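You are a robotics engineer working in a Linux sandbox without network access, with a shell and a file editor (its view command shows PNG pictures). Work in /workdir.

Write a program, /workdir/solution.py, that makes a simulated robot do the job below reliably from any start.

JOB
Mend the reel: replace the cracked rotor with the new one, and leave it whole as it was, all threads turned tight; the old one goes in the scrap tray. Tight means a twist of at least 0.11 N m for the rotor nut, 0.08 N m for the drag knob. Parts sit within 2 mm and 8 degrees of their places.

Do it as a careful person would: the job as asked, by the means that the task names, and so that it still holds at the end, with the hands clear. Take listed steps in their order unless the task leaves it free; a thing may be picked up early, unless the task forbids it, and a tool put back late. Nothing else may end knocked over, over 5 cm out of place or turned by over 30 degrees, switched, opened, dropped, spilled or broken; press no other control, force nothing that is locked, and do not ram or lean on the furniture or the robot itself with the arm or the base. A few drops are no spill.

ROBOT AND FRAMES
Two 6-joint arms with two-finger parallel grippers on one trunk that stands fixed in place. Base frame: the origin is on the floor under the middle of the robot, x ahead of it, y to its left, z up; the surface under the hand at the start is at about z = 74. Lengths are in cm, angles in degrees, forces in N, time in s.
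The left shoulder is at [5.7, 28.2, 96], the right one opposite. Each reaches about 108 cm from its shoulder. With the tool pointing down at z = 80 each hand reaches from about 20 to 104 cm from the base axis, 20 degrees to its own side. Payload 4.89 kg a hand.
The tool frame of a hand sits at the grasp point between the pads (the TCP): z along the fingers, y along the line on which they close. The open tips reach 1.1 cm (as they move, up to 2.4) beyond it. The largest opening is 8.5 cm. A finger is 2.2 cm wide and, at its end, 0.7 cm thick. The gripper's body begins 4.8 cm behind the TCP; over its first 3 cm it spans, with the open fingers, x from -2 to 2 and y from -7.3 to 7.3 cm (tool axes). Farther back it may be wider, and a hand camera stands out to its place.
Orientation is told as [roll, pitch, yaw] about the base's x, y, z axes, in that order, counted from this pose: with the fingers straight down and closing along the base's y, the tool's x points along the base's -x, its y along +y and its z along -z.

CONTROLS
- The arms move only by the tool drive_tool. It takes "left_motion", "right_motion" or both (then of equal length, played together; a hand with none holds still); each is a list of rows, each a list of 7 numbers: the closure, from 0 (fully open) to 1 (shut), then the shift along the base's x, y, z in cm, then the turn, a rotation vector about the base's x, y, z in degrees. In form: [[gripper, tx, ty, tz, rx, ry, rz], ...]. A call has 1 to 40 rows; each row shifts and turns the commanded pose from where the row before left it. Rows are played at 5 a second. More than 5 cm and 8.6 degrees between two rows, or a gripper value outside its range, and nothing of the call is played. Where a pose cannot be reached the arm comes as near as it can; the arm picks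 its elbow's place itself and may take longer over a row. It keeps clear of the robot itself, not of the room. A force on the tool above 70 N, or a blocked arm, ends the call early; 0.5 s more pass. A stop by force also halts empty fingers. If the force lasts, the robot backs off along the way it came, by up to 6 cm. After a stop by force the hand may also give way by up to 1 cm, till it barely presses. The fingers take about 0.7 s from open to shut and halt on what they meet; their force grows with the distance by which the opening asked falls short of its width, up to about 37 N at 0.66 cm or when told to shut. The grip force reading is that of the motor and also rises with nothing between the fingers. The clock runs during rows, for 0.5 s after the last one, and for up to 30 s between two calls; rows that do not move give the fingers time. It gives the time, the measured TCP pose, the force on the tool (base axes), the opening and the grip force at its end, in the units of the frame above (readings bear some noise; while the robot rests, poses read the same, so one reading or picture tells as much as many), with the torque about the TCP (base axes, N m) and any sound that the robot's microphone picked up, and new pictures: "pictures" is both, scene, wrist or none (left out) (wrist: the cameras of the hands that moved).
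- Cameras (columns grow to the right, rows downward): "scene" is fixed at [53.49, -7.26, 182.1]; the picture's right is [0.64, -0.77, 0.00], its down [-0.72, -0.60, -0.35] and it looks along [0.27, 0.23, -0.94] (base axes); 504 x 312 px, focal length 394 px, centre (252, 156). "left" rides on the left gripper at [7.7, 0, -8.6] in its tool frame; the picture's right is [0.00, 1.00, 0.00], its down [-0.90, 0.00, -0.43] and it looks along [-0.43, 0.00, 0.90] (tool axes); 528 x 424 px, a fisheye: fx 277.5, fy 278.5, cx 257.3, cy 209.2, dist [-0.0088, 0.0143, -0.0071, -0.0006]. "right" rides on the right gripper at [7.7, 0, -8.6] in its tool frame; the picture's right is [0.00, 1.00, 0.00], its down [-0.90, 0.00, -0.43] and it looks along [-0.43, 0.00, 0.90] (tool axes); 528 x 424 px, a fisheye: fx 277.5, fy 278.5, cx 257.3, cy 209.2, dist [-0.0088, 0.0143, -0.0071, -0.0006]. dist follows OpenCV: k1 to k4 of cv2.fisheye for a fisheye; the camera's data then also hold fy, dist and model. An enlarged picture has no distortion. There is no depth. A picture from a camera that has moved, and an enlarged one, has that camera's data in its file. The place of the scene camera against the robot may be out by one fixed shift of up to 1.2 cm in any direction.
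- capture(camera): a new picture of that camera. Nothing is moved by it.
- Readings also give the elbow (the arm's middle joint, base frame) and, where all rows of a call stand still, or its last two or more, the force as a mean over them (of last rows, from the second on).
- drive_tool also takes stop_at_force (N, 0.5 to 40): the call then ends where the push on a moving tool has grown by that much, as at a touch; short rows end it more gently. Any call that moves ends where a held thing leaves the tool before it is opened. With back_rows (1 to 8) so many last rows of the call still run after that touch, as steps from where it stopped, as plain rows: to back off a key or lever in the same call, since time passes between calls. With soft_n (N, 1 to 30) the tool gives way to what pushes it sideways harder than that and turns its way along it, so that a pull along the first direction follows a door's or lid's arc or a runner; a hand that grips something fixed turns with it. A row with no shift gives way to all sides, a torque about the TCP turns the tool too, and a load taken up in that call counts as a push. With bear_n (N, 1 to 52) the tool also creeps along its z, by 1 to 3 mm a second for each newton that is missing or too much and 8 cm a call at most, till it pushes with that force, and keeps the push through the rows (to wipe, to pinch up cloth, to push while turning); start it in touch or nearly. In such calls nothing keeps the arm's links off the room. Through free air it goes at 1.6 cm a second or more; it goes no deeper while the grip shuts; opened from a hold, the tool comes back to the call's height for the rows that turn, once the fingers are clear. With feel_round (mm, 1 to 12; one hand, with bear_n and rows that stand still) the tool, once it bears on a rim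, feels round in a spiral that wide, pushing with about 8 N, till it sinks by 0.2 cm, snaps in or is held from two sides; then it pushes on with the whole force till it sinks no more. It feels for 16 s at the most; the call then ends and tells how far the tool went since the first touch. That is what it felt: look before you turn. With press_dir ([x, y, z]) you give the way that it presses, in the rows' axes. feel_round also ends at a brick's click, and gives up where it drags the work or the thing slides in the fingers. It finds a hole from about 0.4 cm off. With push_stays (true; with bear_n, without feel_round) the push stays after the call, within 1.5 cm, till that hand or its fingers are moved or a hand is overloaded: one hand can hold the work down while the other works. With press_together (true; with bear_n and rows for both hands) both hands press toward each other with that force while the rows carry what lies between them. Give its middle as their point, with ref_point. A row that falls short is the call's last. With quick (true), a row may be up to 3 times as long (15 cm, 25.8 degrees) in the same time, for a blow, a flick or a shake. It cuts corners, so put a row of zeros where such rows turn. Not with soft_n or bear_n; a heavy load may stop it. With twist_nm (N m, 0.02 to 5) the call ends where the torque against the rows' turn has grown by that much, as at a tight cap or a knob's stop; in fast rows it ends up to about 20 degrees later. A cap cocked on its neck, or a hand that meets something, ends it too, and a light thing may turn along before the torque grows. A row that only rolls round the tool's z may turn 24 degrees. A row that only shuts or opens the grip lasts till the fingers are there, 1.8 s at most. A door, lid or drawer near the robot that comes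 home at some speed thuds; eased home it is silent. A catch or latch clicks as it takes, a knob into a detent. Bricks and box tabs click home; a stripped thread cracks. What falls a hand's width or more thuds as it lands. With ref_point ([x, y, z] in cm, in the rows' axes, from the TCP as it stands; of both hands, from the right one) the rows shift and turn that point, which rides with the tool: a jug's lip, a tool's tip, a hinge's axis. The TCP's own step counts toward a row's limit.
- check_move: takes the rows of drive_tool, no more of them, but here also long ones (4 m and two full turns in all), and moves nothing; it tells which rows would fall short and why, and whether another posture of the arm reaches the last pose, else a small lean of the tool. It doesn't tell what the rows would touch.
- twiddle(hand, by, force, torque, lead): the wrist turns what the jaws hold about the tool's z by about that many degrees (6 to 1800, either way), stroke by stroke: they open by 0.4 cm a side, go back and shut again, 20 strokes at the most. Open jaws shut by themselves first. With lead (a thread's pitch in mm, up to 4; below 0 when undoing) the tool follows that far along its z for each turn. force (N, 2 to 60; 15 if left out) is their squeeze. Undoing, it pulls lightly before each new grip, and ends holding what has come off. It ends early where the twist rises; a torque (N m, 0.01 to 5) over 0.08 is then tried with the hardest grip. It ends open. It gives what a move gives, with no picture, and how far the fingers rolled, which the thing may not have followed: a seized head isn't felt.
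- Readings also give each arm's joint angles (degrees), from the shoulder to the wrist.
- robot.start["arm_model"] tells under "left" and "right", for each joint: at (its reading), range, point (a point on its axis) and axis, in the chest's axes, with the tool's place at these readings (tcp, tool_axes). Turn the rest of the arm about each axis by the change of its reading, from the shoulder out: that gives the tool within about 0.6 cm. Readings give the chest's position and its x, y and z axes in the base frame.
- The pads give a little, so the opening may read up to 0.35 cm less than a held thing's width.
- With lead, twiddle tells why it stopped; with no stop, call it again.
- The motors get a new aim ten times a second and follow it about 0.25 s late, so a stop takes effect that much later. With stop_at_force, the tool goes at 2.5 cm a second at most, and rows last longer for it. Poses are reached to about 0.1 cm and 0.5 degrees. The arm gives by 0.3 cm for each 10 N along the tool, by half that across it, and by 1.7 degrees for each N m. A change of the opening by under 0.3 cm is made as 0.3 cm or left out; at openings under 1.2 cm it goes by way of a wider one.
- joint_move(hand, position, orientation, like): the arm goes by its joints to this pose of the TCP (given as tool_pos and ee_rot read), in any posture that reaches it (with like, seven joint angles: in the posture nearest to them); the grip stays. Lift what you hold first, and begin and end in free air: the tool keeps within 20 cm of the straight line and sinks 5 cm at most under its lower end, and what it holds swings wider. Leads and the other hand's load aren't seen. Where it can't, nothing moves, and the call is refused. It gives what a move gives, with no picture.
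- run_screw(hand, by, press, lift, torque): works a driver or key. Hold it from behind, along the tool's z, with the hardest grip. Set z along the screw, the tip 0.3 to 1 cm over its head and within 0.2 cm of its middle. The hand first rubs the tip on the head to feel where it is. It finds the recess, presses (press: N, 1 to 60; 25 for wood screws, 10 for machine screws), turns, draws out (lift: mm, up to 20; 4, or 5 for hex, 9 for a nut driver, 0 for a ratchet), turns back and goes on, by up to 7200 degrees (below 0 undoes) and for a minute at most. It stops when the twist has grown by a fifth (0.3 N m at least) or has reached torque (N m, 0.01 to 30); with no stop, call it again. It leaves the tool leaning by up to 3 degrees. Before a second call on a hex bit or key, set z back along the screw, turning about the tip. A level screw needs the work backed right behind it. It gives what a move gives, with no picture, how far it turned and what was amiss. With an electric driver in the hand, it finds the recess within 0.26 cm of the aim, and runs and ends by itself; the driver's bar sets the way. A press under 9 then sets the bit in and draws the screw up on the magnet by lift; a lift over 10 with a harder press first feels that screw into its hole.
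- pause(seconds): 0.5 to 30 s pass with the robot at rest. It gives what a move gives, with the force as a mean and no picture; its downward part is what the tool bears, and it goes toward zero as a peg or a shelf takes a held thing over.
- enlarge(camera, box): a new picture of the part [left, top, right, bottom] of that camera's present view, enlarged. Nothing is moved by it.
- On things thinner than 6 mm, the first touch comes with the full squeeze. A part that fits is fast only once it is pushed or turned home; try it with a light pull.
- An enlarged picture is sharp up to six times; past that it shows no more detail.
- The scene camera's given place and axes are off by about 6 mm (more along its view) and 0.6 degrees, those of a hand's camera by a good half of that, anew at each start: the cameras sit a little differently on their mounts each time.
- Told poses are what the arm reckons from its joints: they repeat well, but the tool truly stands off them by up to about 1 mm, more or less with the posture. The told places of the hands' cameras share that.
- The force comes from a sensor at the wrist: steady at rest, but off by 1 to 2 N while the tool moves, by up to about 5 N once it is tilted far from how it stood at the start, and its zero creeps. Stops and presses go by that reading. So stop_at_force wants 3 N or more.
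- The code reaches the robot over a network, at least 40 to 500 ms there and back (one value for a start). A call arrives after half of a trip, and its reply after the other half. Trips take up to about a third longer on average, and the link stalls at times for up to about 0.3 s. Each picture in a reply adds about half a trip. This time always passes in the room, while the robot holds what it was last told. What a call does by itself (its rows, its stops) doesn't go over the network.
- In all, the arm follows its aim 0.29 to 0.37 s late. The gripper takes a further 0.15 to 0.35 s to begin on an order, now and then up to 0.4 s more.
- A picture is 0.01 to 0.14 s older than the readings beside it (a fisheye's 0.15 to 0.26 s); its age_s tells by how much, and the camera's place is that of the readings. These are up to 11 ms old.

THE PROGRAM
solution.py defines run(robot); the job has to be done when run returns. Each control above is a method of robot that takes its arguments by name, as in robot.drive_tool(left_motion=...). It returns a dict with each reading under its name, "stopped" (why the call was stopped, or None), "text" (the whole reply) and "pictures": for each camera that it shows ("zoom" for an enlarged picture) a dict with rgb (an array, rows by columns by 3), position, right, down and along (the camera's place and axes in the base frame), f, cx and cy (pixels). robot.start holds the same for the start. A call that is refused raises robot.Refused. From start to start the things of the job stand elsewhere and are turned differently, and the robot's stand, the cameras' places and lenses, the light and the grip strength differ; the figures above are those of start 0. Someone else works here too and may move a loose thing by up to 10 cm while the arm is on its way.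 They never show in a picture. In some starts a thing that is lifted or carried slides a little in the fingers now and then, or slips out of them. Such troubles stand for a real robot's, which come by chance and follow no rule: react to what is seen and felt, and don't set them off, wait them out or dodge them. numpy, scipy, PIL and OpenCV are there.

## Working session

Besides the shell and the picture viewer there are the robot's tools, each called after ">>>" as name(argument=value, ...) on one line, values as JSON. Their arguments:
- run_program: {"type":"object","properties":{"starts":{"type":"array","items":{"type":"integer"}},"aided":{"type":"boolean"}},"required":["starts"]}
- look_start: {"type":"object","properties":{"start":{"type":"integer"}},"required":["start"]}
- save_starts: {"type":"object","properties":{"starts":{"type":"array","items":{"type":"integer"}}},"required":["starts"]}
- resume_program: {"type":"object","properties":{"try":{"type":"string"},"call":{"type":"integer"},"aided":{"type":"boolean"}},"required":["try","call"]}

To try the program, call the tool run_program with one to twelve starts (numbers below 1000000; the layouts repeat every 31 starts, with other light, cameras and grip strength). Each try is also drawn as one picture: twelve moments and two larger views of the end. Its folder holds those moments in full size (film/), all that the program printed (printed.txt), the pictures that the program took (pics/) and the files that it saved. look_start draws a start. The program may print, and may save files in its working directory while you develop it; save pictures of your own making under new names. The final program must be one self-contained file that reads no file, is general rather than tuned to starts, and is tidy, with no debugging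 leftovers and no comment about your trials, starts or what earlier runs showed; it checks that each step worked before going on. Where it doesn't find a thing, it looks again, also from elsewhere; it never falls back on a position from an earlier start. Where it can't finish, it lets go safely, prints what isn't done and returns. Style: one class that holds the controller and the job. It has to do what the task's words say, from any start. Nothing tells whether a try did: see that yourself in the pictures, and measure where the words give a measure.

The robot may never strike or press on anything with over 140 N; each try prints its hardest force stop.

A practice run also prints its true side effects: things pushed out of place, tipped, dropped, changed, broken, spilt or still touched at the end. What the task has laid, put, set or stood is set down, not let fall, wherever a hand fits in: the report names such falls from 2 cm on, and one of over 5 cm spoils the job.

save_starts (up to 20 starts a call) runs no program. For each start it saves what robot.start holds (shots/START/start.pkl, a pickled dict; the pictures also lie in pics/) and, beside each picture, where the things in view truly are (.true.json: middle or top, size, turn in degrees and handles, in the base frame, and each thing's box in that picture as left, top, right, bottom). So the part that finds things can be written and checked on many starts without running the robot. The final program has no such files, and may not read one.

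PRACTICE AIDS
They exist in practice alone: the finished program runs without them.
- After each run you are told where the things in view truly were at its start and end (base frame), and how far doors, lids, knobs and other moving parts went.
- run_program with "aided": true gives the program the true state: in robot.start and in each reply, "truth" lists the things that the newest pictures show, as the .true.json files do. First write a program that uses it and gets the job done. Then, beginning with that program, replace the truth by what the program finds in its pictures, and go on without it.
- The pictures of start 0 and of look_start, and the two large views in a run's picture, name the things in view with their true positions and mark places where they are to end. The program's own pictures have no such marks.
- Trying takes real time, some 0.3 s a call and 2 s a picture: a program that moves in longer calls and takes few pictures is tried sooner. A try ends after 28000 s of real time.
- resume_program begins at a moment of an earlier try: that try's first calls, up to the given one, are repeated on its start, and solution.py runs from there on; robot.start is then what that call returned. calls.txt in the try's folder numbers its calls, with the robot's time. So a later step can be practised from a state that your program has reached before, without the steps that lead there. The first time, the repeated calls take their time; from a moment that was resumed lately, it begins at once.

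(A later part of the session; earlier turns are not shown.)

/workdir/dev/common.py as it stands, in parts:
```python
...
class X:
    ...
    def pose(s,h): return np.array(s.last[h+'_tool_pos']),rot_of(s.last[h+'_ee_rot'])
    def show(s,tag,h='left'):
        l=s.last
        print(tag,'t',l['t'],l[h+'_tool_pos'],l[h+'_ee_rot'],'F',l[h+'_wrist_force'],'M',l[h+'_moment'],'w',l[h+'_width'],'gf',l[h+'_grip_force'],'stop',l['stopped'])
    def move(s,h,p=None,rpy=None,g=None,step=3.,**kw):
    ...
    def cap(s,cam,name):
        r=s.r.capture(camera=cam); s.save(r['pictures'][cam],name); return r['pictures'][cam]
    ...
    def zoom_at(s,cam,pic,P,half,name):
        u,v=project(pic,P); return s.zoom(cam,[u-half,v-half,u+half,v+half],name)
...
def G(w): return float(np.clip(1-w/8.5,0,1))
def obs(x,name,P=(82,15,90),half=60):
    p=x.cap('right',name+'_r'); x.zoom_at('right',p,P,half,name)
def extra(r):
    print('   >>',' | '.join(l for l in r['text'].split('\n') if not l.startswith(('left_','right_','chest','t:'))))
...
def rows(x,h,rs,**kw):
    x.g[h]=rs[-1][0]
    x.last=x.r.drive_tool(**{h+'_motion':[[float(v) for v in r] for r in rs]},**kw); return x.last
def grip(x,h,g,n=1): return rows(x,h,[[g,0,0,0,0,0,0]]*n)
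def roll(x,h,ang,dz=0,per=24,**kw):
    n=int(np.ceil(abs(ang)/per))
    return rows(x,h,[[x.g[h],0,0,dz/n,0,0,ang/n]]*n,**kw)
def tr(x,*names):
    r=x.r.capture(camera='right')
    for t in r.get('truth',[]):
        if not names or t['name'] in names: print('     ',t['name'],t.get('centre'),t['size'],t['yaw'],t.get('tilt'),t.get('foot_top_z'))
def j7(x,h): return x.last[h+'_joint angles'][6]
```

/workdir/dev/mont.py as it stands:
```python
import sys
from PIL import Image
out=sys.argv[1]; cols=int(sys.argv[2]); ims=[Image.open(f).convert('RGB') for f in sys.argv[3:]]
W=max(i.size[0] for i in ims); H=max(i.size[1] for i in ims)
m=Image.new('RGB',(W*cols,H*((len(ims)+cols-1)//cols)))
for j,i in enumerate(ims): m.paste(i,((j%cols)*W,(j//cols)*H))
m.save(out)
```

```bash
cd /workdir; cat >> dev/common.py <<'EOF'
def things(x,cam='right'):
    r=x.r.capture(camera=cam)
    return {t['name']:t for t in r['truth']}
def down(x,h,dz,f=4):
    n=int(np.ceil(dz/0.3))
    rows(x,h,[[x.g[h],0,0,-dz/n,0,0,0]]*n,stop_at_force=f); x.show('down',h); extra(x.last)
def inhand(x,h,name,dz=2.0,half=60):
    p=x.cap(h,name+'_f'); P,R=x.pose(h); x.zoom_at(h,p,P+R[:,2]*dz,half,name)
EOF
cat > dev/e5.py <<'EOF'
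def run(robot):
    x=X(robot); h='left'; x.g[h]=1
    x.move(h,[82,15,99],[0,0,0])
    inhand(x,h,'knob_in')
    obs(x,'noknob',(82,15,93),40)
    x.move(h,[66,30,99]); x.move(h,[66,30,77.2]); down(x,h,1.5); grip(x,h,G(5.5))
    x.move(h,[66,30,88],g=G(7.5)); x.move(h,[72,22,101],step=4); x.move(h,[82,15,101]); inhand(x,h,'spool_top',8.7)
    x.move(h,[82,15,92.2]); grip(x,h,1); x.show('grip'); obs(x,'spool_g')
    x.move(h,[82,15,102],step=1.5); inhand(x,h,'spool_in',2,100); obs(x,'nospool',(82,15,90),50); tr(x)
    x.move(h,[66,20,102]); x.move(h,[66,20,81]); down(x,h,1.5); grip(x,h,G(7.5))
    x.move(h,[66,20,90]); x.move(h,[74,15,101],step=4); x.move(h,[82,15,99],g=G(3.2)); inhand(x,h,'stack_top',10,40); tr(x)
EOF
cat dev/common.py dev/e5.py > solution.py
```

```text
(no output)
```

>>> resume_program(try="runs/006_start1", call=53, aided=true)

```text
start 1: the program ran to its end; ended at 133 s after 34 calls; force stops 0; side effects: none; picture: runs/007_start1/film.png
truly, at the start (base frame, cm): rotor middle [79.3, 48.2, 77.1], turned 159.0 degrees; spool middle [82.0, 15.0, 89.2], turned -90.0 degrees; drag knob middle [82.0, 15.0, 93.7], turned -90.0 degrees; cracked rotor middle [80.7, 15.0, 86.3], turned -90.0 degrees; scrap top [81.2, -18.8, 74.4], turned -123.0 degrees
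truly, at the end (base frame, cm): rotor middle [79.3, 48.2, 77.1], turned 159.0 degrees; click wheel middle [82.0, 15.0, 89.0], turned -90.0 degrees; spool spacer middle [82.0, 15.0, 90.0], turned -90.0 degrees; spool middle [66.0, 20.0, 77.1], turned -96.0 degrees; rotor nut middle [82.0, 15.0, 87.7], turned -90.0 degrees; drag knob middle [66.0, 30.0, 75.2], turned -97.0 degrees; cracked rotor middle [80.7, 15.0, 86.3], turned -90.0 degrees; scrap top [81.2, -18.8, 74.4], turned -123.0 degrees; scrap tray middle [81.2, -18.8, 75.5], turned -123.0 degrees; leaflet middle [114.1, 7.7, 87.3], turned -97.0 degrees; reel oil bottle middle [111.0, -25.0, 78.6], turned -90.0 degrees
82.0, 15.0, 90.0] [1.6, 1.6, 1.0] -90.0 0 [89.4, 90.5]
      spool [82.0, 15.1, 98.9] [5.5, 5.5, 6.2] -96.0 1 [95.8, 102.1]
      rotor nut [82.0, 15.0, 87.7] [2.5, 2.5, 1.0] -90.0 0 [87.2, 88.2]
      drag knob [66.0, 30.0, 75.2] [3.8, 3.8, 2.4] -97.0 0 [74.0, 76.4]
      cracked rotor [80.7, 15.0, 86.3] [9.0, 8.0, 6.2] -90.0 0 [83.2, 89.4]
      scrap None [13.4, 13.4] -123.0 None None
      scrap tray [81.2, -18.8, 75.5] [14.0, 14.0, 3.0] -123.0 0 [74.0, 77.0]
      leaflet [114.1, 7.7, 87.3] [42.0, 19.3, 26.5] -97.0 0 [74.0, 100.5]
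      reel oil bottle [111.0, -25.0, 78.6] [3.2, 3.2, 9.2] -90.0 0 [74.0, 83.2]
move t 122.1 [65.95, 20.03, 101.98] [-0.1, 0.1, 0.0] F [0.5, 0.0, -0.6] M [0.0, 0.05, 0.0] w 5.44 gf 33.8 stop None
move t 124.2 [66.01, 20.01, 81.02] [-0.1, 0.0, 0.0] F [0.0, -0.1, -0.2] M [-0.01, -0.01, 0.02] w 5.44 gf 33.8 stop None
down t 125.9 [66.05, 20.01, 80.07] [-0.1, 0.1, 0.0] F [0.2, 0.3, 0.6] M [-0.05, -0.03, 0.01] w 5.44 gf 33.3 stop stopped in row 5 (left hand): the force on the tool changed by as much as was asked; the commanded pose now lies on the row's line, as far along as the tool got
   >> left joints allow a turn about the tool's z of: [180.0, -160.0] | stopped in row 5 (left hand): the force on the tool changed by as much as was asked; the commanded pose now lies on the row's line, as far along as the tool got
move t 129.1 [65.99, 20.02, 90.0] [-0.1, 0.1, 0.0] F [0.1, -0.2, -0.1] M [0.02, -0.01, -0.01] w 7.52 gf 0.0 stop None
move t 130.8 [73.96, 15.04, 100.98] [0.0, 0.1, 0.0] F [-0.1, 0.2, -0.1] M [-0.05, -0.02, 0.0] w 7.52 gf 0.1 stop None
move t 132.7 [82.06, 15.05, 98.97] [0.0, 0.1, 0.0] F [-0.3, 0.1, 0.1] M [-0.04, -0.05, 0.0] w 3.15 gf 0.0 stop None
      rotor [79.3, 48.2, 77.1] [9.0, 8.0, 6.2] 159.0 0 [74.0, 80.2]
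      click wheel [82.0, 15.0, 89.0] [2.3, 2.3, 0.9] -90.0 0 [88.5, 89.5]
      spool spacer [82.0, 15.0, 90.0] [1.6, 1.6, 1.0] -90.0 0 [89.4, 90.5]
      spool [66.0, 20.0, 77.1] [5.5, 5.5, 6.2] -96.0 0 [74.0, 80.2]
      rotor nut [82.0, 15.0, 87.7] [2.5, 2.5, 1.0] -90.0 0 [87.2, 88.2]
      drag knob [66.0, 30.0, 75.2] [3.8, 3.8, 2.4] -97.0 0 [74.0, 76.4]
      cracked rotor [80.7, 15.0, 86.3] [9.0, 8.0, 6.2] -90.0 0 [83.2, 89.4]
      scrap None [13.4, 13.4] -123.0 None None
      scrap tray [81.2, -18.8, 75.5] [14.0, 14.0, 3.0] -123.0 0 [74.0, 77.0]
      leaflet [114.1, 7.7, 87.3] [42.0, 19.3, 26.5] -97.0 0 [74.0, 100.5]
      reel oil bottle [111.0, -25.0, 78.6] [3.2, 3.2, 9.2] -90.0 0 [74.0, 83.2]
```

```bash
cd /workdir; d=$(ls -d runs/* | tail -1); echo $d; cd $d; head -c 2500 printed.txt | cut -c1-200;  python3 /workdir/dev/mont.py /workdir/dev/m.png 3 knob_in.png noknob.png spool_top.png spool_g.png spool_in.png nospool.png stack_top.png stack_top_f.png spool_in_f.png
```

```text
runs/007_start1
move t 99.3 [82.03, 15.03, 99.07] [0.0, 0.1, 0.0] F [0.1, 0.3, -0.1] M [-0.05, 0.03, -0.01] w 3.76 gf 34.5 stop None
move t 102.6 [66.05, 30.01, 98.96] [0.0, 0.1, 0.1] F [0.3, 0.0, 0.0] M [-0.01, 0.03, 0.0] w 3.76 gf 35.0 stop None
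move t 104.9 [66.0, 29.96, 77.21] [0.0, 0.1, 0.0] F [0.1, 0.2, -0.2] M [-0.05, 0.0, 0.01] w 3.76 gf 35.0 stop None
down t 106.2 [66.03, 29.93, 76.85] [0.0, 0.1, 0.0] F [0.0, 0.0, 0.3] M [-0.02, -0.03, 0.01] w 3.76 gf 34.4 stop stopped in row 3 (left hand): the force on the tool changed by as much as was asked; the
   >> left joints allow a turn about the tool's z of: [170.0, -170.0] | stopped in row 3 (left hand): the force on the tool changed by as much as was asked; the commanded pose now lies on the row's li
move t 109.0 [65.92, 30.09, 88.0] [0.0, 0.1, 0.1] F [-0.2, 0.2, -0.3] M [-0.05, -0.04, -0.01] w 7.56 gf 0.0 stop None
move t 110.7 [71.99, 21.92, 101.01] [0.1, 0.2, 0.1] F [0.3, 0.3, -0.2] M [-0.09, 0.02, -0.02] w 7.56 gf 0.0 stop None
move t 112.5 [82.01, 15.07, 101.07] [0.1, 0.2, 0.0] F [0.2, 0.3, -0.2] M [-0.07, 0.01, -0.01] w 7.56 gf 0.1 stop None
move t 114.3 [82.04, 15.0, 92.13] [0.0, 0.1, 0.0] F [0.1, 0.3, 0.0] M [-0.05, 0.0, 0.01] w 7.56 gf 0.1 stop None
grip t 116.4 [82.05, 14.95, 92.19] [-0.1, 0.1, 0.0] F [0.3, -0.2, 0.0] M [-0.01, 0.05, 0.0] w 5.44 gf 35.0 stop None
move t 119.0 [82.02, 15.04, 101.92] [-0.1, 0.1, 0.0] F [0.0, 0.0, -0.9] M [0.0, -0.01, -0.03] w 5.44 gf 34.0 stop None
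      rotor [79.3, 48.2, 77.1] [9.0, 8.0, 6.2] 159.0 0 [74.0, 80.2]
      click wheel [82.0, 15.0, 89.0] [2.3, 2.3, 0.9] -90.0 0 [88.5, 89.5]
      spool spacer [82.0, 15.0, 90.0] [1.6, 1.6, 1.0] -90.0 0 [89.4, 90.5]
      spool [82.0, 15.1, 98.9] [5.5, 5.5, 6.2] -96.0 1 [95.8, 102.1]
      rotor nut [82.0, 15.0, 87.7] [2.5, 2.5, 1.0] -90.0 0 [87.2, 88.2]
      drag knob [66.0, 30.0, 75.2] [3.8, 3.8, 2.4] -97.0 0 [74.0, 76.4]
      cracked rotor [80.7, 15.0, 86.3] [9.0, 8.0, 6.2] -90.0 0 [83.2, 89.4]
      scrap None [13.4, 13.4] -123.0 None None
      scrap tray [81.2, -18.8, 75.5] [14.0, 14.0, 3.0] -123.0 0 [74.0, 77.0]
      leaflet [114.1, 7.7, 87.3] [42.0, 19.3, 26.5] -97.0 0 [74.0, 100.5]
      reel oil bottle [111.0, -25.0, 78.6] [3.2, 3.2, 9.2] -90.0 0 [74.0, 83.2]
move t 122.1 [65.95, 20.03, 101.98] [-0.1, 0.1, 0.0] F [0.5, 0.0, -0.6] M [0.0, 0.05, 0.0] w 5.44 gf 33.8 stop None
move t 124.2 [66.01, 20.01, 81.02] [-0.1, 0.
```

View /workdir/dev/m.png

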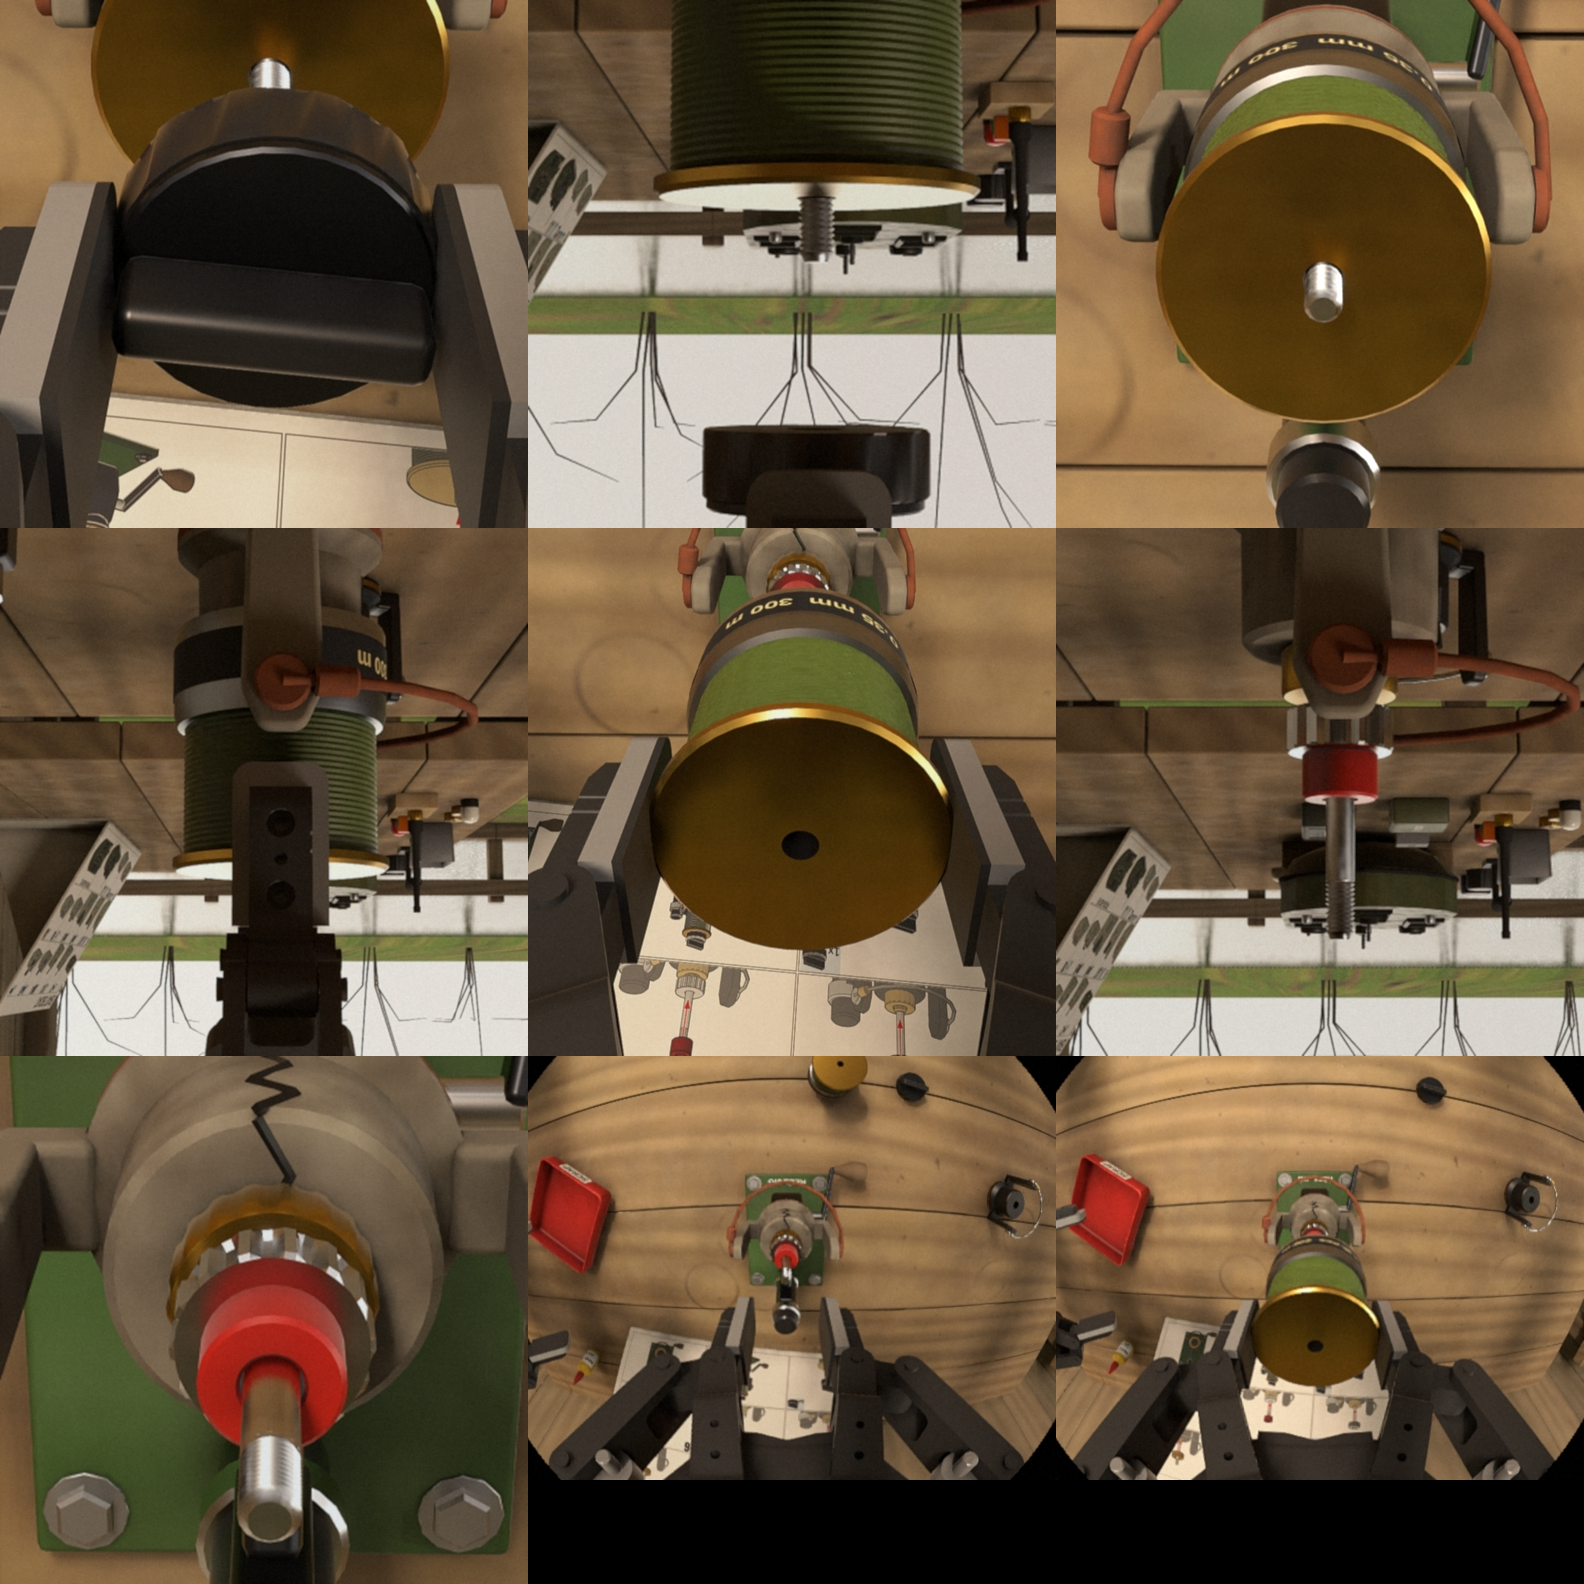

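```bash
cd /workdir; tail -3 runs/007_start1/calls.txt; cat > dev/e6.py <<'EOF'
def st(x,h,tag):
    l=x.last; print(tag,l['t'],l[h+'_tool_pos'],l[h+'_ee_rot'][2],'F',l[h+'_wrist_force'],'Mz',l[h+'_moment'][2],'w',l[h+'_width'],(l['stopped'] or '')[:60])
def park(x,h,xy,ztouch,w):
    x.move(h,[82,15,97.5],step=2); x.move(h,[*xy,97.5],step=4.5); x.move(h,[*xy,ztouch+0.6],step=4.5); down(x,h,1.2); grip(x,h,G(w))
    x.move(h,[*xy,97.5],step=4.5)
def run(robot):
    x=X(robot); h='left'; x.g[h]=G(3.2)
    x.move(h,[82,15,92.08]); grip(x,h,1); st(x,h,'spacer'); obs(x,'spacer_g',(82,15,93),60)
    x.move(h,[82,15,97.5],step=2); inhand(x,h,'spacer_in',2,40)
    park(x,h,(66,12),76.6,3.3)
    x.move(h,[82,15,97.5],step=4.5); x.move(h,[82,15,90.95],step=2); grip(x,h,1); st(x,h,'wheel')
    x.move(h,[82,15,97.5],step=2); inhand(x,h,'wheel_in',2,40)
    park(x,h,(70,4),76.5,3.3)
    x.move(h,[82,15,97.5],step=4.5); inhand(x,h,'nut_top',9,40); x.move(h,[82,15,91.5],step=2); down(x,h,1.75); obs(x,'nut_g',(82,15,90),50)
    for k in range(9):
        roll(x,h,-165-j7(x,h),stop_at_force=6); st(x,h,'back')
        grip(x,h,1); st(x,h,'grip')
        roll(x,h,330,dz=0.092); st(x,h,'turn')
        rows(x,h,[[1,0,0,0.2,0,0,0],[1,0,0,0,0,0,0],[1,0,0,0,0,0,0]]); st(x,h,'pull')
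        f=x.last['left_wrist_force'][2]
        if k<2: tr(x,'rotor nut','cracked rotor')
        if f>-2: break
        rows(x,h,[[1,0,0,-0.2,0,0,0]])
        grip(x,h,G(3.3))
    tr(x,'rotor nut','cracked rotor')
    x.move(h,[82,15,97.5],step=2); roll(x,h,10-j7(x,h));  inhand(x,h,'nut_in',2,40); obs(x,'nonut',(82,15,90),50)
    park(x,h,(66,38),76.5,5.2)
    x.move(h,[82,15,97.5],[0,0,90],step=4.5); x.move(h,[82,15,91],step=3); down(x,h,2.2); grip(x,h,1); st(x,h,'rotor'); obs(x,'rotor_g',(82,15,90),70)
    x.move(h,[82,15,101],step=2); inhand(x,h,'rotor_in',2,90); obs(x,'norotor',(82,15,88),70); tr(x,'cracked rotor')
    x.move(h,[72,-4,101],step=4.5); x.move(h,[72,-4,80.5],step=4.5); down(x,h,2); grip(x,h,G(5.2)); x.move(h,[72,-4,101],step=4.5)
EOF
cat dev/common.py dev/e6.py > solution.py
```

```text
85 132.8 s capture
86 133.0 s enlarge
87 133.3 s capture
```

>>> resume_program(try="runs/007_start1", call=87, aided=true)

```text
start 1: the program ran to its end; ended at 282 s after 104 calls; force stops 1, the hardest at 99 N; side effects: rl rotor old was dropped, not set down; picture: runs/008_start1/film.png
truly, at the start (base frame, cm): rotor middle [79.3, 48.2, 77.1], turned 159.0 degrees; spool middle [82.0, 15.0, 89.2], turned -90.0 degrees; drag knob middle [82.0, 15.0, 93.7], turned -90.0 degrees; cracked rotor middle [80.7, 15.0, 86.3], turned -90.0 degrees; scrap top [81.2, -18.8, 74.4], turned -123.0 degrees
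truly, at the end (base frame, cm): rotor middle [79.3, 48.2, 77.1], turned 159.0 degrees; click wheel middle [70.1, 4.1, 74.4], turned -90.0 degrees; spool spacer middle [66.0, 11.9, 74.5], turned -108.0 degrees; spool middle [66.0, 20.0, 77.1], turned -90.0 degrees; rotor nut middle [66.0, 38.0, 74.5], turned -105.0 degrees; drag knob middle [66.0, 30.0, 75.2], turned -97.0 degrees; cracked rotor middle [74.0, -4.6, 77.1], turned -106.0 degrees; scrap top [81.2, -18.8, 74.4], turned -123.0 degrees; scrap tray middle [81.2, -18.8, 75.5], turned -123.0 degrees; leaflet middle [114.1, 7.7, 87.3], turned -97.0 degrees; reel oil bottle middle [111.0, -25.0, 78.6], turned -90.0 degrees
0.3] M [-0.02, -0.01, 0.01] w 2.39 gf 34.6 stop None
down t 259.1 [65.98, 37.96, 76.77] [0.1, 0.1, 0.6] F [0.2, -0.1, 0.7] M [-0.01, 0.0, 0.02] w 2.39 gf 34.6 stop stopped in row 4 (left hand): the force on the tool changed by as much as was asked; the commanded pose now lies on the row's line, as far along as the tool got
   >> left joints allow a turn about the tool's z of: [160.0, -180.0] | stopped in row 4 (left hand): the force on the tool changed by as much as was asked; the commanded pose now lies on the row's line, as far along as the tool got
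move t 262.3 [65.97, 38.0, 97.48] [0.1, 0.0, 0.1] F [-0.2, 0.2, 0.2] M [-0.03, -0.05, -0.01] w 5.25 gf 0.1 stop None
move t 265.6 [82.06, 14.96, 97.45] [-0.2, 0.1, 90.2] F [-0.1, 0.0, 0.0] M [-0.04, -0.04, -0.01] w 5.25 gf 0.0 stop None
move t 266.9 [82.02, 14.97, 91.06] [-0.3, 0.0, 90.2] F [0.0, 0.1, 0.4] M [-0.03, -0.01, 0.02] w 5.25 gf 0.0 stop None
down t 269.3 [82.03, 14.99, 88.8] [-0.3, 0.0, 90.2] F [0.1, 0.1, 0.7] M [-0.03, -0.02, 0.0] w 5.25 gf 0.0 stop None
   >> left joints allow a turn about the tool's z of: [270.0, -70.0]
rotor 271.2 [82.03, 14.99, 88.81] 90.2 F [-0.1, 0.2, 0.7] Mz 0.01 w 4.2 
move t 273.9 [82.0, 15.0, 100.99] [-0.3, 0.0, 90.2] F [-0.2, 0.3, -0.2] M [-0.06, -0.04, -0.02] w 4.2 gf 34.5 stop None
      cracked rotor [80.7, 15.0, 98.5] [9.0, 8.0, 6.2] -90.0 0 [95.4, 101.6]
move t 276.8 [71.94, -4.02, 100.96] [-0.2, 0.1, 90.2] F [-0.3, -0.4, -1.0] M [0.01, -0.01, 0.0] w 4.2 gf 34.7 stop None
move t 278.3 [72.58, -4.05, 90.41] [-8.9, 3.4, 90.8] F [-10.4, 9.8, 40.8] M [-0.77, -2.03, 0.37] w 4.2 gf 35.1 stop stopped in row 5 (left hand): the force on the tool passed its limit at 99 N (the readings are from after the stop) (hand on the other arm); the commanded pose is now the measured one
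down t 279.7 [72.78, -4.16, 92.06] [-8.6, 3.2, 90.5] F [-0.5, 1.2, -0.3] M [-0.07, 0.0, 0.04] w 4.2 gf 34.6 stop stopped in row 4 (left hand): the force on the tool changed by as much as was asked (hand on the other arm); the commanded pose now lies on the row's line, as far along as the tool got
   >> left joints allow a turn about the tool's z of: [290.0, -60.0] | stops so far: 1, the hardest at 99 N | stopped in row 4 (left hand): the force on the tool changed by as much as was asked (hand on the other arm); the commanded pose now lies on the row's line, as far along as the tool got
move t 282.1 [72.06, -4.01, 101.08] [-8.3, 2.9, 90.5] F [-0.2, -0.1, 0.6] M [0.0, -0.02, 0.01] w 5.21 gf 0.1 stop None
```

```bash
cd /workdir; d=$(ls -d runs/* | tail -1); echo $d; cd $d; grep -v '^move\|>>' printed.txt | cut -c1-150; tail -1 calls.txt; python3 /workdir/dev/mont.py /workdir/dev/m.png 4 spacer_g.png spacer_in.png wheel_in.png nut_top.png nut_g.png nut_in.png nonut.png rotor_g.png rotor_in.png norotor.png
```

```text
runs/008_start1
spacer 135.3 [82.06, 15.0, 92.12] 0.0 F [-0.4, 0.3, 0.6] Mz 0.0 w 1.6 
down t 143.2 [66.02, 11.93, 76.62] [0.0, 0.1, 0.0] F [-0.1, 0.0, 0.2] M [-0.05, -0.04, 0.0] w 1.55 gf 34.7 stop stopped in row 4 (left hand): the forc
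wheel 150.6 [81.97, 14.96, 90.97] 0.0 F [0.0, -0.5, 0.7] Mz 0.0 w 2.29 
down t 158.3 [70.08, 4.07, 76.41] [0.0, 0.0, 0.0] F [0.1, -0.1, 0.9] M [-0.01, -0.04, 0.01] w 2.29 gf 34.6 stop stopped in row 4 (left hand): the forc
down t 166.8 [82.05, 14.98, 89.68] [0.0, 0.0, 0.0] F [-0.1, 0.1, 0.3] M [-0.04, -0.03, 0.0] w 3.28 gf 0.0 stop None
back 169.6 [82.06, 14.99, 89.68] -175.1 F [0.2, 0.1, 0.5] Mz -0.01 w 3.28 
grip 170.9 [82.06, 14.96, 89.69] -175.1 F [-0.1, -0.9, 0.5] Mz 0.0 w 2.48 
turn 174.4 [82.04, 14.97, 89.8] 155.0 F [1.2, -2.7, 0.3] Mz -0.03 w 2.39 
pull 175.8 [82.03, 14.98, 89.79] 155.3 F [2.0, -2.8, -3.7] Mz 0.01 w 2.39 
      rotor nut [82.0, 15.0, 87.8] [2.5, 2.5, 1.0] -129.0 0 [87.3, 88.3]
      cracked rotor [80.7, 15.0, 86.3] [9.0, 8.0, 6.2] -90.0 0 [83.2, 89.4]
back 181.6 [82.03, 15.0, 89.82] -174.9 F [0.0, 0.2, 0.0] Mz -0.01 w 3.32 
grip 182.9 [82.0, 14.96, 89.83] -174.9 F [0.2, -2.3, 0.1] Mz -0.02 w 2.39 
turn 186.4 [82.01, 14.97, 89.92] 155.1 F [0.2, 0.0, 0.0] Mz -0.03 w 2.39 
pull 187.8 [82.02, 14.97, 89.92] 155.1 F [-0.2, 0.1, -5.5] Mz -0.01 w 2.39 
      rotor nut [82.0, 15.0, 87.9] [2.5, 2.5, 1.0] -159.0 0 [87.4, 88.4]
      cracked rotor [80.7, 15.0, 86.3] [9.0, 8.0, 6.2] -90.0 0 [83.2, 89.4]
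back 193.6 [82.03, 15.01, 89.97] -175.0 F [-0.1, 0.2, -0.2] Mz 0.0 w 3.32 
grip 195.1 [82.03, 14.96, 89.95] -175.1 F [0.4, -2.1, 0.3] Mz -0.03 w 2.39 
turn 198.8 [82.04, 14.96, 90.07] 155.0 F [1.9, -2.6, -1.8] Mz -0.03 w 2.39 
pull 200.1 [82.03, 14.96, 90.07] 155.2 F [1.8, -2.5, -3.6] Mz -0.03 w 2.39 
back 205.8 [82.0, 15.06, 90.11] -175.0 F [-0.1, 0.2, 0.3] Mz 0.0 w 3.32 
grip 207.2 [82.02, 14.95, 90.12] -175.0 F [0.3, -2.2, 0.2] Mz -0.01 w 2.39 
turn 210.8 [82.01, 14.97, 90.21] 155.2 F [-0.5, -0.2, 0.3] Mz -0.04 w 2.39 
pull 212.1 [82.01, 14.97, 90.22] 155.2 F [-0.4, -0.1, -5.3] Mz -0.02 w 2.39 
back 217.8 [82.04, 15.03, 90.24] -175.3 F [-0.1, 0.0, -0.1] Mz -0.01 w 3.32 
grip 219.2 [82.07, 14.98, 90.28] -175.4 F [0.4, -2.5, 0.5] Mz -0.01 w 2.39 
turn 222.7 [82.05, 14.94, 90.37] 154.9 F [1.2, -2.3, -0.1] Mz -0.03 w 2.39 
pull 224.0 [82.05, 14.94, 90.37] 155.1 F [1.8, -2.8, -4.0] Mz -0.01 w 2.39 
back 229.8 [82.06, 15.05, 90.4] -174.9 F [-0.1, -0.2, 0.0] Mz -0.01 w 3.32 
grip 231.3 [82.06, 14.97, 90.41] -174.9 F [0.7, -3.1, 0.1] Mz -0.03 w 2.39 
turn 234.8 [82.04, 14.95, 90.5] 154.8 F [1.2, -2.7, -0.1] Mz -0.04 w 2.39 
pull 236.1 [82.04, 14.96, 90.5] 155.2 F [1.5, -3.3, -3.7] Mz -0.04 w 2.39 
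back 241.9 [82.05, 15.05, 90.53] -174.9 F [-0.1, 0.1, 0.2] Mz -0.01 w 3.32 
grip 243.2 [82.05, 14.96, 90.56] -175.0 F [0.5, -2.6, 0.6] Mz -0.02 w 2.39 
turn 246.8 [82.02, 14.99, 90.68] 155.0 F [-0.3, -0.1, -0.1] Mz 0.0 w 2.39 
pull 248.1 [82.03, 14.99, 90.87] 154.9 F [0.1, 0.0, 0.0] Mz 0.02 w 2.39 
      rotor nut [82.0, 15.0, 88.6] [2.5, 2.5, 1.0] 50.0 0 [88.1, 89.1]
      cracked rotor [80.7, 15.0, 86.3] [9.0, 8.0, 6.2] -90.0 0 [83.2, 89.4]
down t 259.1 [65.98, 37.96, 76.77] [0.1, 0.1, 0.6] F [0.2, -0.1, 0.7] M [-0.01, 0.0, 0.02] w 2.39 gf 34.6 stop stopped in row 4 (left hand): the force
down t 269.3 [82.03, 14.99, 88.8] [-0.3, 0.0, 90.2] F [0.1, 0.1, 0.7] M [-0.03, -0.02, 0.0] w 5.25 gf 0.0 stop None
rotor 271.2 [82.03, 14.99, 88.81] 90.2 F [-0.1, 0.2, 0.7] Mz 0.01 w 4.2 
      cracked rotor [80.7, 15.0, 98.5] [9.0, 8.0, 6.2] -90.0 0 [95.4, 101.6]
down t 279.7 [72.78, -4.16, 92.06] [-8.6, 3.2, 90.5] F [-0.5, 1.2, -0.3] M [-0.07, 0.0, 0.04] w 4.2 gf 34.6 stop stopped in row 4 (left hand): the for
191 282.1 s drive_tool
```

View /workdir/dev/m.png

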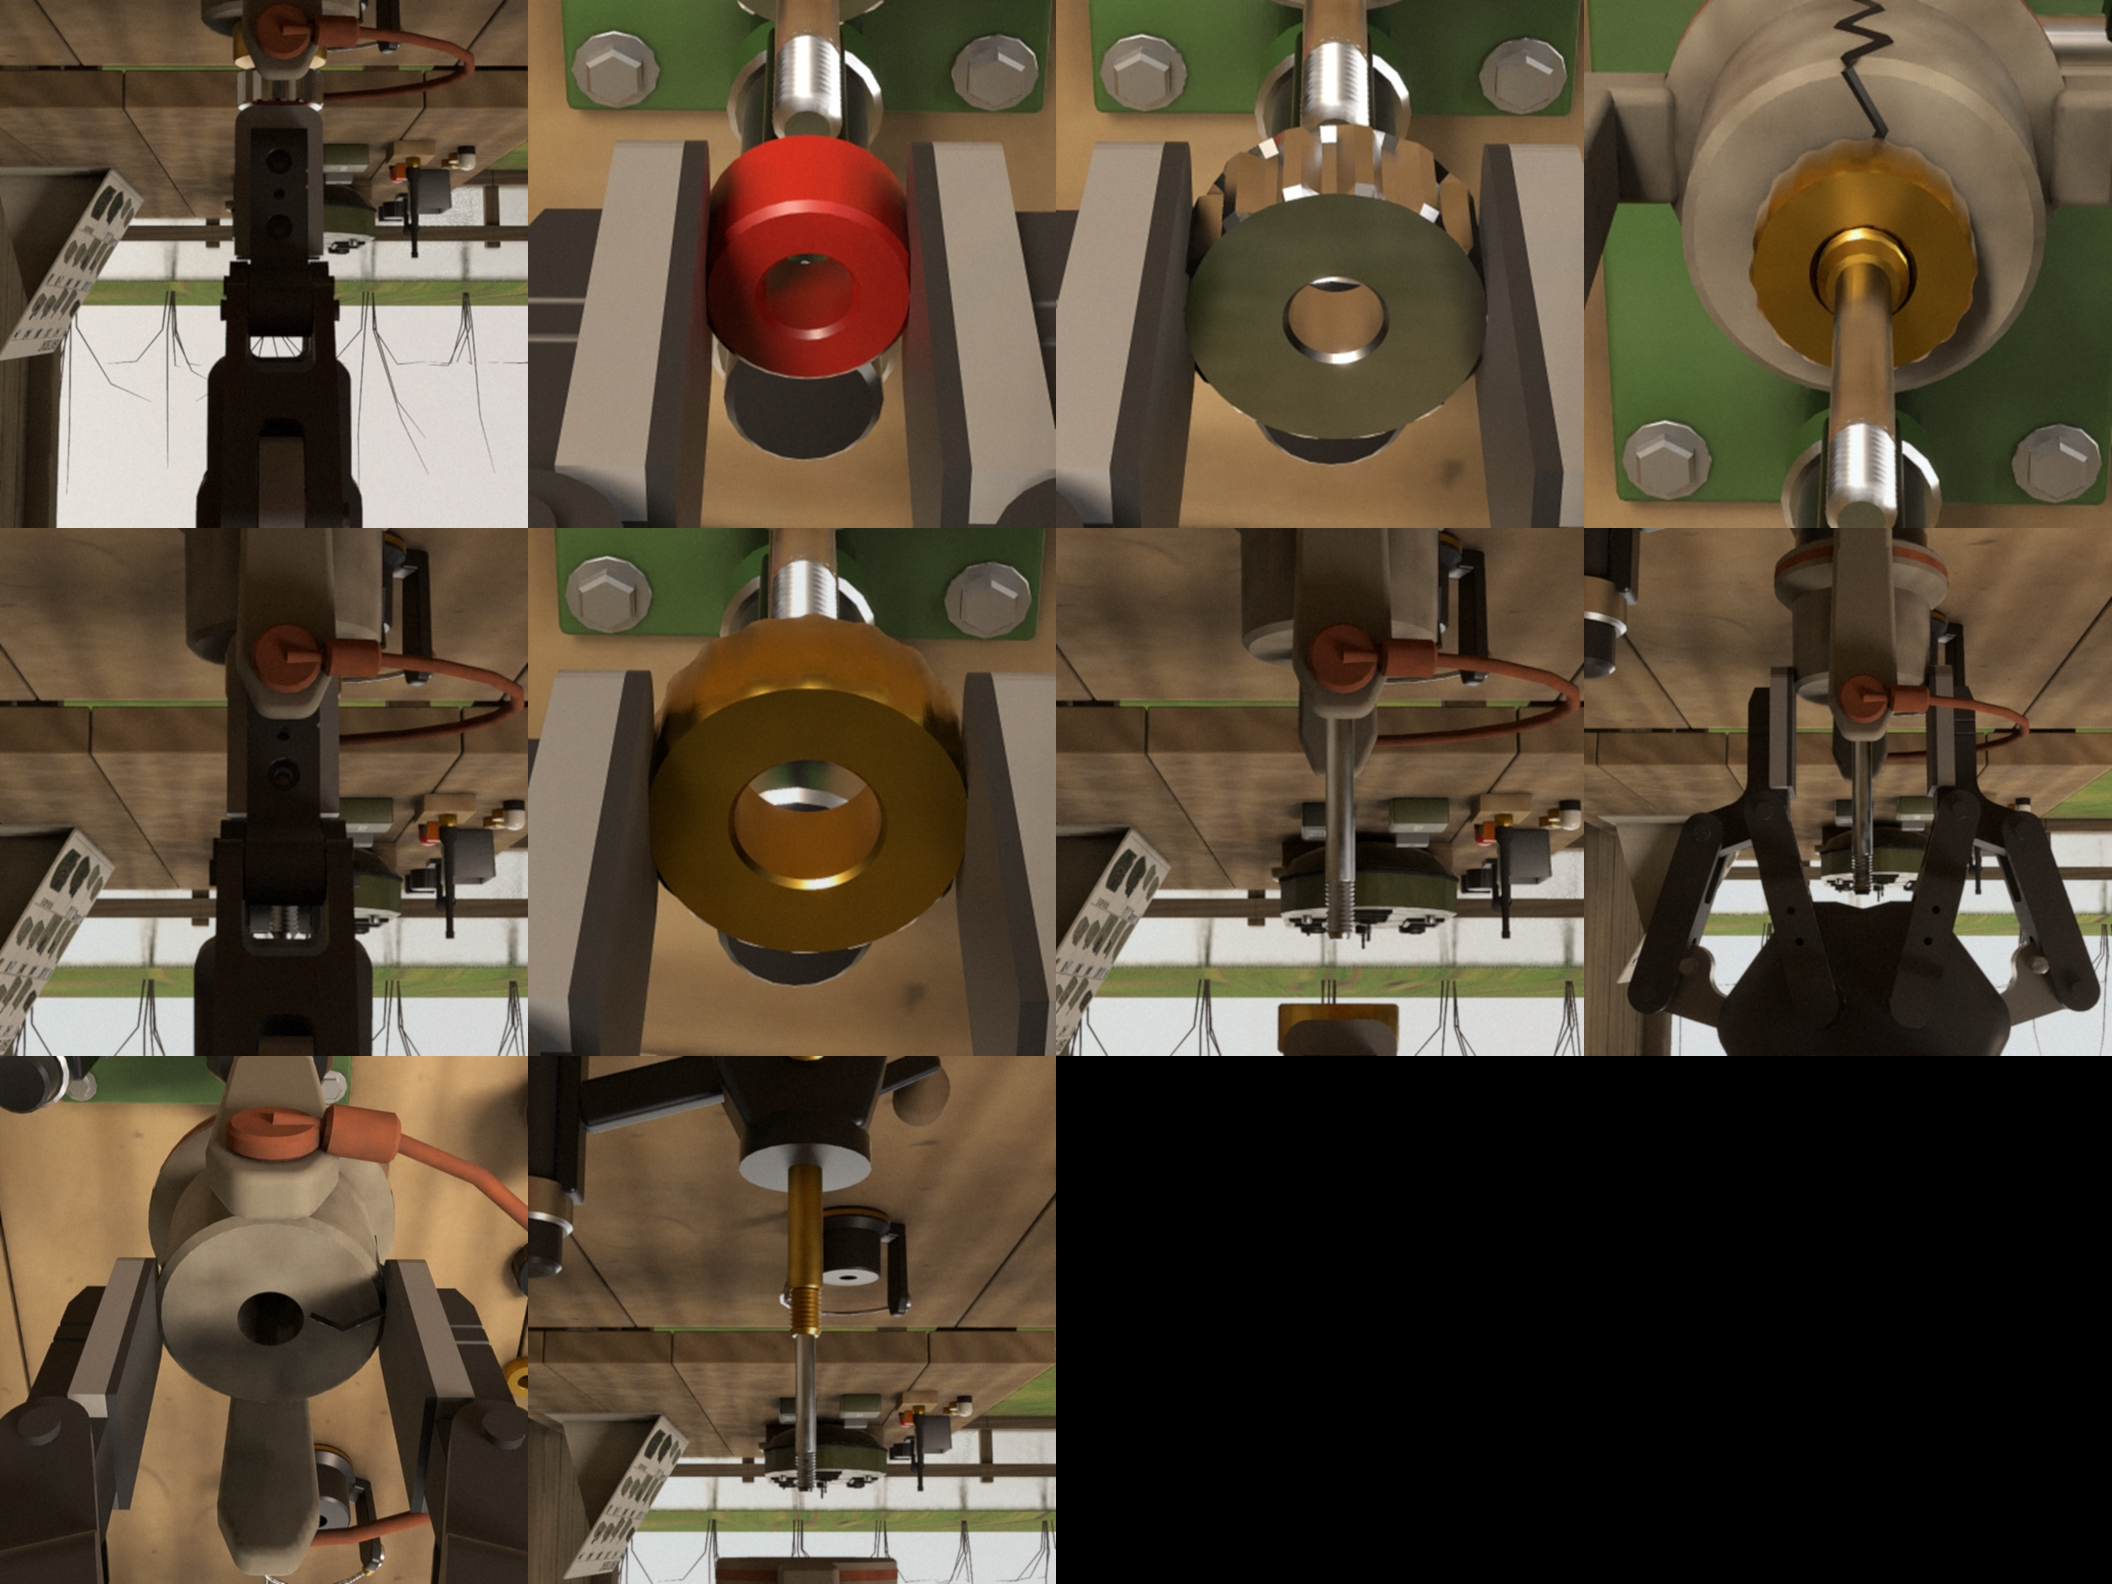

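```bash
cd /workdir; cat > dev/e7.py <<'EOF'
def st(x,h,tag):
    l=x.last; print(tag,l['t'],l[h+'_tool_pos'],l[h+'_ee_rot'][2],'F',l[h+'_wrist_force'],'Mz',l[h+'_moment'][2],'w',l[h+'_width'],(l['stopped'] or '')[:60],l.get('sound',''))
def dn(x,h,dz,f=4):
    n=int(np.ceil(dz/0.5))
    rows(x,h,[[x.g[h],0,0,-dz/n,0,0,0]]*n,stop_at_force=f); st(x,h,'dn')
def fetch(x,h,xy,z,w,yaw=0,zt=97.5):
    x.g[h]=G(w); x.move(h,[*xy,zt],[0,0,yaw],step=4.9); x.move(h,[*xy,z],step=4.9); grip(x,h,1); st(x,h,'got'); x.move(h,[*xy,zt],step=4.9)
def screw(x,h,name,wopen,nfast,limit):
    for k in range(nfast):
        roll(x,h,-330,dz=-0.092,twist_nm=0.06); st(x,h,'turn'); tr(x,name)
        if x.last['stopped']: break
        if k==0:
            rows(x,h,[[1,0,0,0.2,0,0,0],[1,0,0,0,0,0,0],[1,0,0,0,0,0,0]]); st(x,h,'pull'); rows(x,h,[[1,0,0,-0.2,0,0,0]])
        grip(x,h,G(wopen)); roll(x,h,165-j7(x,h)); grip(x,h,1)
    for k in range(3):
        if x.last['stopped']: break
        roll(x,h,-330,dz=-0.092,per=8.5,twist_nm=0.04); st(x,h,'slow'); tr(x,name)
        if x.last['stopped']: break
        grip(x,h,G(wopen)); roll(x,h,165-j7(x,h)); grip(x,h,1)
    for k in range(25):
        rows(x,h,[[1,0,0,0,0,0,-4]]); st(x,h,'step')
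        if abs(x.last[h+'_moment'][2])>limit or j7(x,h)<-172: break
    print(x.last['text']); tr(x,name)
def run(robot):
    x=X(robot); h='left'; x.g[h]=G(5.2)
    x.move(h,[78.83,46.99,90],[0,0,-21],step=4.9); inhand(x,h,'new_top',12,60)
    fetch(x,h,(78.83,46.99),79.6,5.2,-21,90); x.move(h,[78.83,46.99,101],step=4.9); inhand(x,h,'new_in',2,90)
    x.move(h,[82,15,101],[0,0,90],step=4.9); obs(x,'new_over',(82,15,95),60)
    x.move(h,[82.15,15,99.5]); dn(x,h,11.2); tr(x,'rotor'); grip(x,h,G(5.2)); x.move(h,[82,15,97.5],step=4); tr(x,'rotor')
    fetch(x,h,(66,38),76.6,3.5); x.move(h,[82,15,97.5],step=4.9); roll(x,h,165-j7(x,h)); x.move(h,[82,15,96.3]); dn(x,h,7); tr(x,'rotor nut','rotor')
    rows(x,h,[[1,0,0,-0.1,0,0,0]]); st(x,h,'pre')
    screw(x,h,'rotor nut',3.3,6,0.25); tr(x,'rotor')
    grip(x,h,G(3.3)); x.move(h,[82,15,97.5],step=4); roll(x,h,10-j7(x,h))
    T=things(x,'left'); c=T['click wheel']['centre']
    fetch(x,h,c[:2],76.5,3.3); x.move(h,[82,15,97.5],step=4.9);  x.move(h,[82.15,15,96.3]); dn(x,h,6); grip(x,h,G(3.3)); x.move(h,[82,15,97.5],step=4)
    c=T['spool spacer']['centre']
    fetch(x,h,c[:2],76.6,3.0); x.move(h,[82,15,97.5],step=4.9);  x.move(h,[82,15.15,96.3]); dn(x,h,5); grip(x,h,G(3.0)); x.move(h,[82,15,97.5],step=4)
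    tr(x,'click wheel','spool spacer')
    c=T['spool']['centre']
    fetch(x,h,c[:2],80.1,7,0,102); x.move(h,[82,15,102],step=4.9); obs(x,'spool_over',(82,15,95),60); x.move(h,[82.1,15,100]); dn(x,h,8.5); grip(x,h,G(7)); x.move(h,[82,15,99],step=4); tr(x,'spool')
    c=T['drag knob']['centre']
    fetch(x,h,c[:2],76.5,5,0,99); x.move(h,[82,15,99],step=4.9); roll(x,h,165-j7(x,h)); x.move(h,[82,15,96.5]); dn(x,h,2); tr(x,'drag knob')
    rows(x,h,[[1,0,0,-0.1,0,0,0]]); st(x,h,'pre')
    screw(x,h,'drag knob',5,6,2.0); tr(x)
EOF
cat dev/common.py dev/e7.py > solution.py
```

```text
(no output)
```

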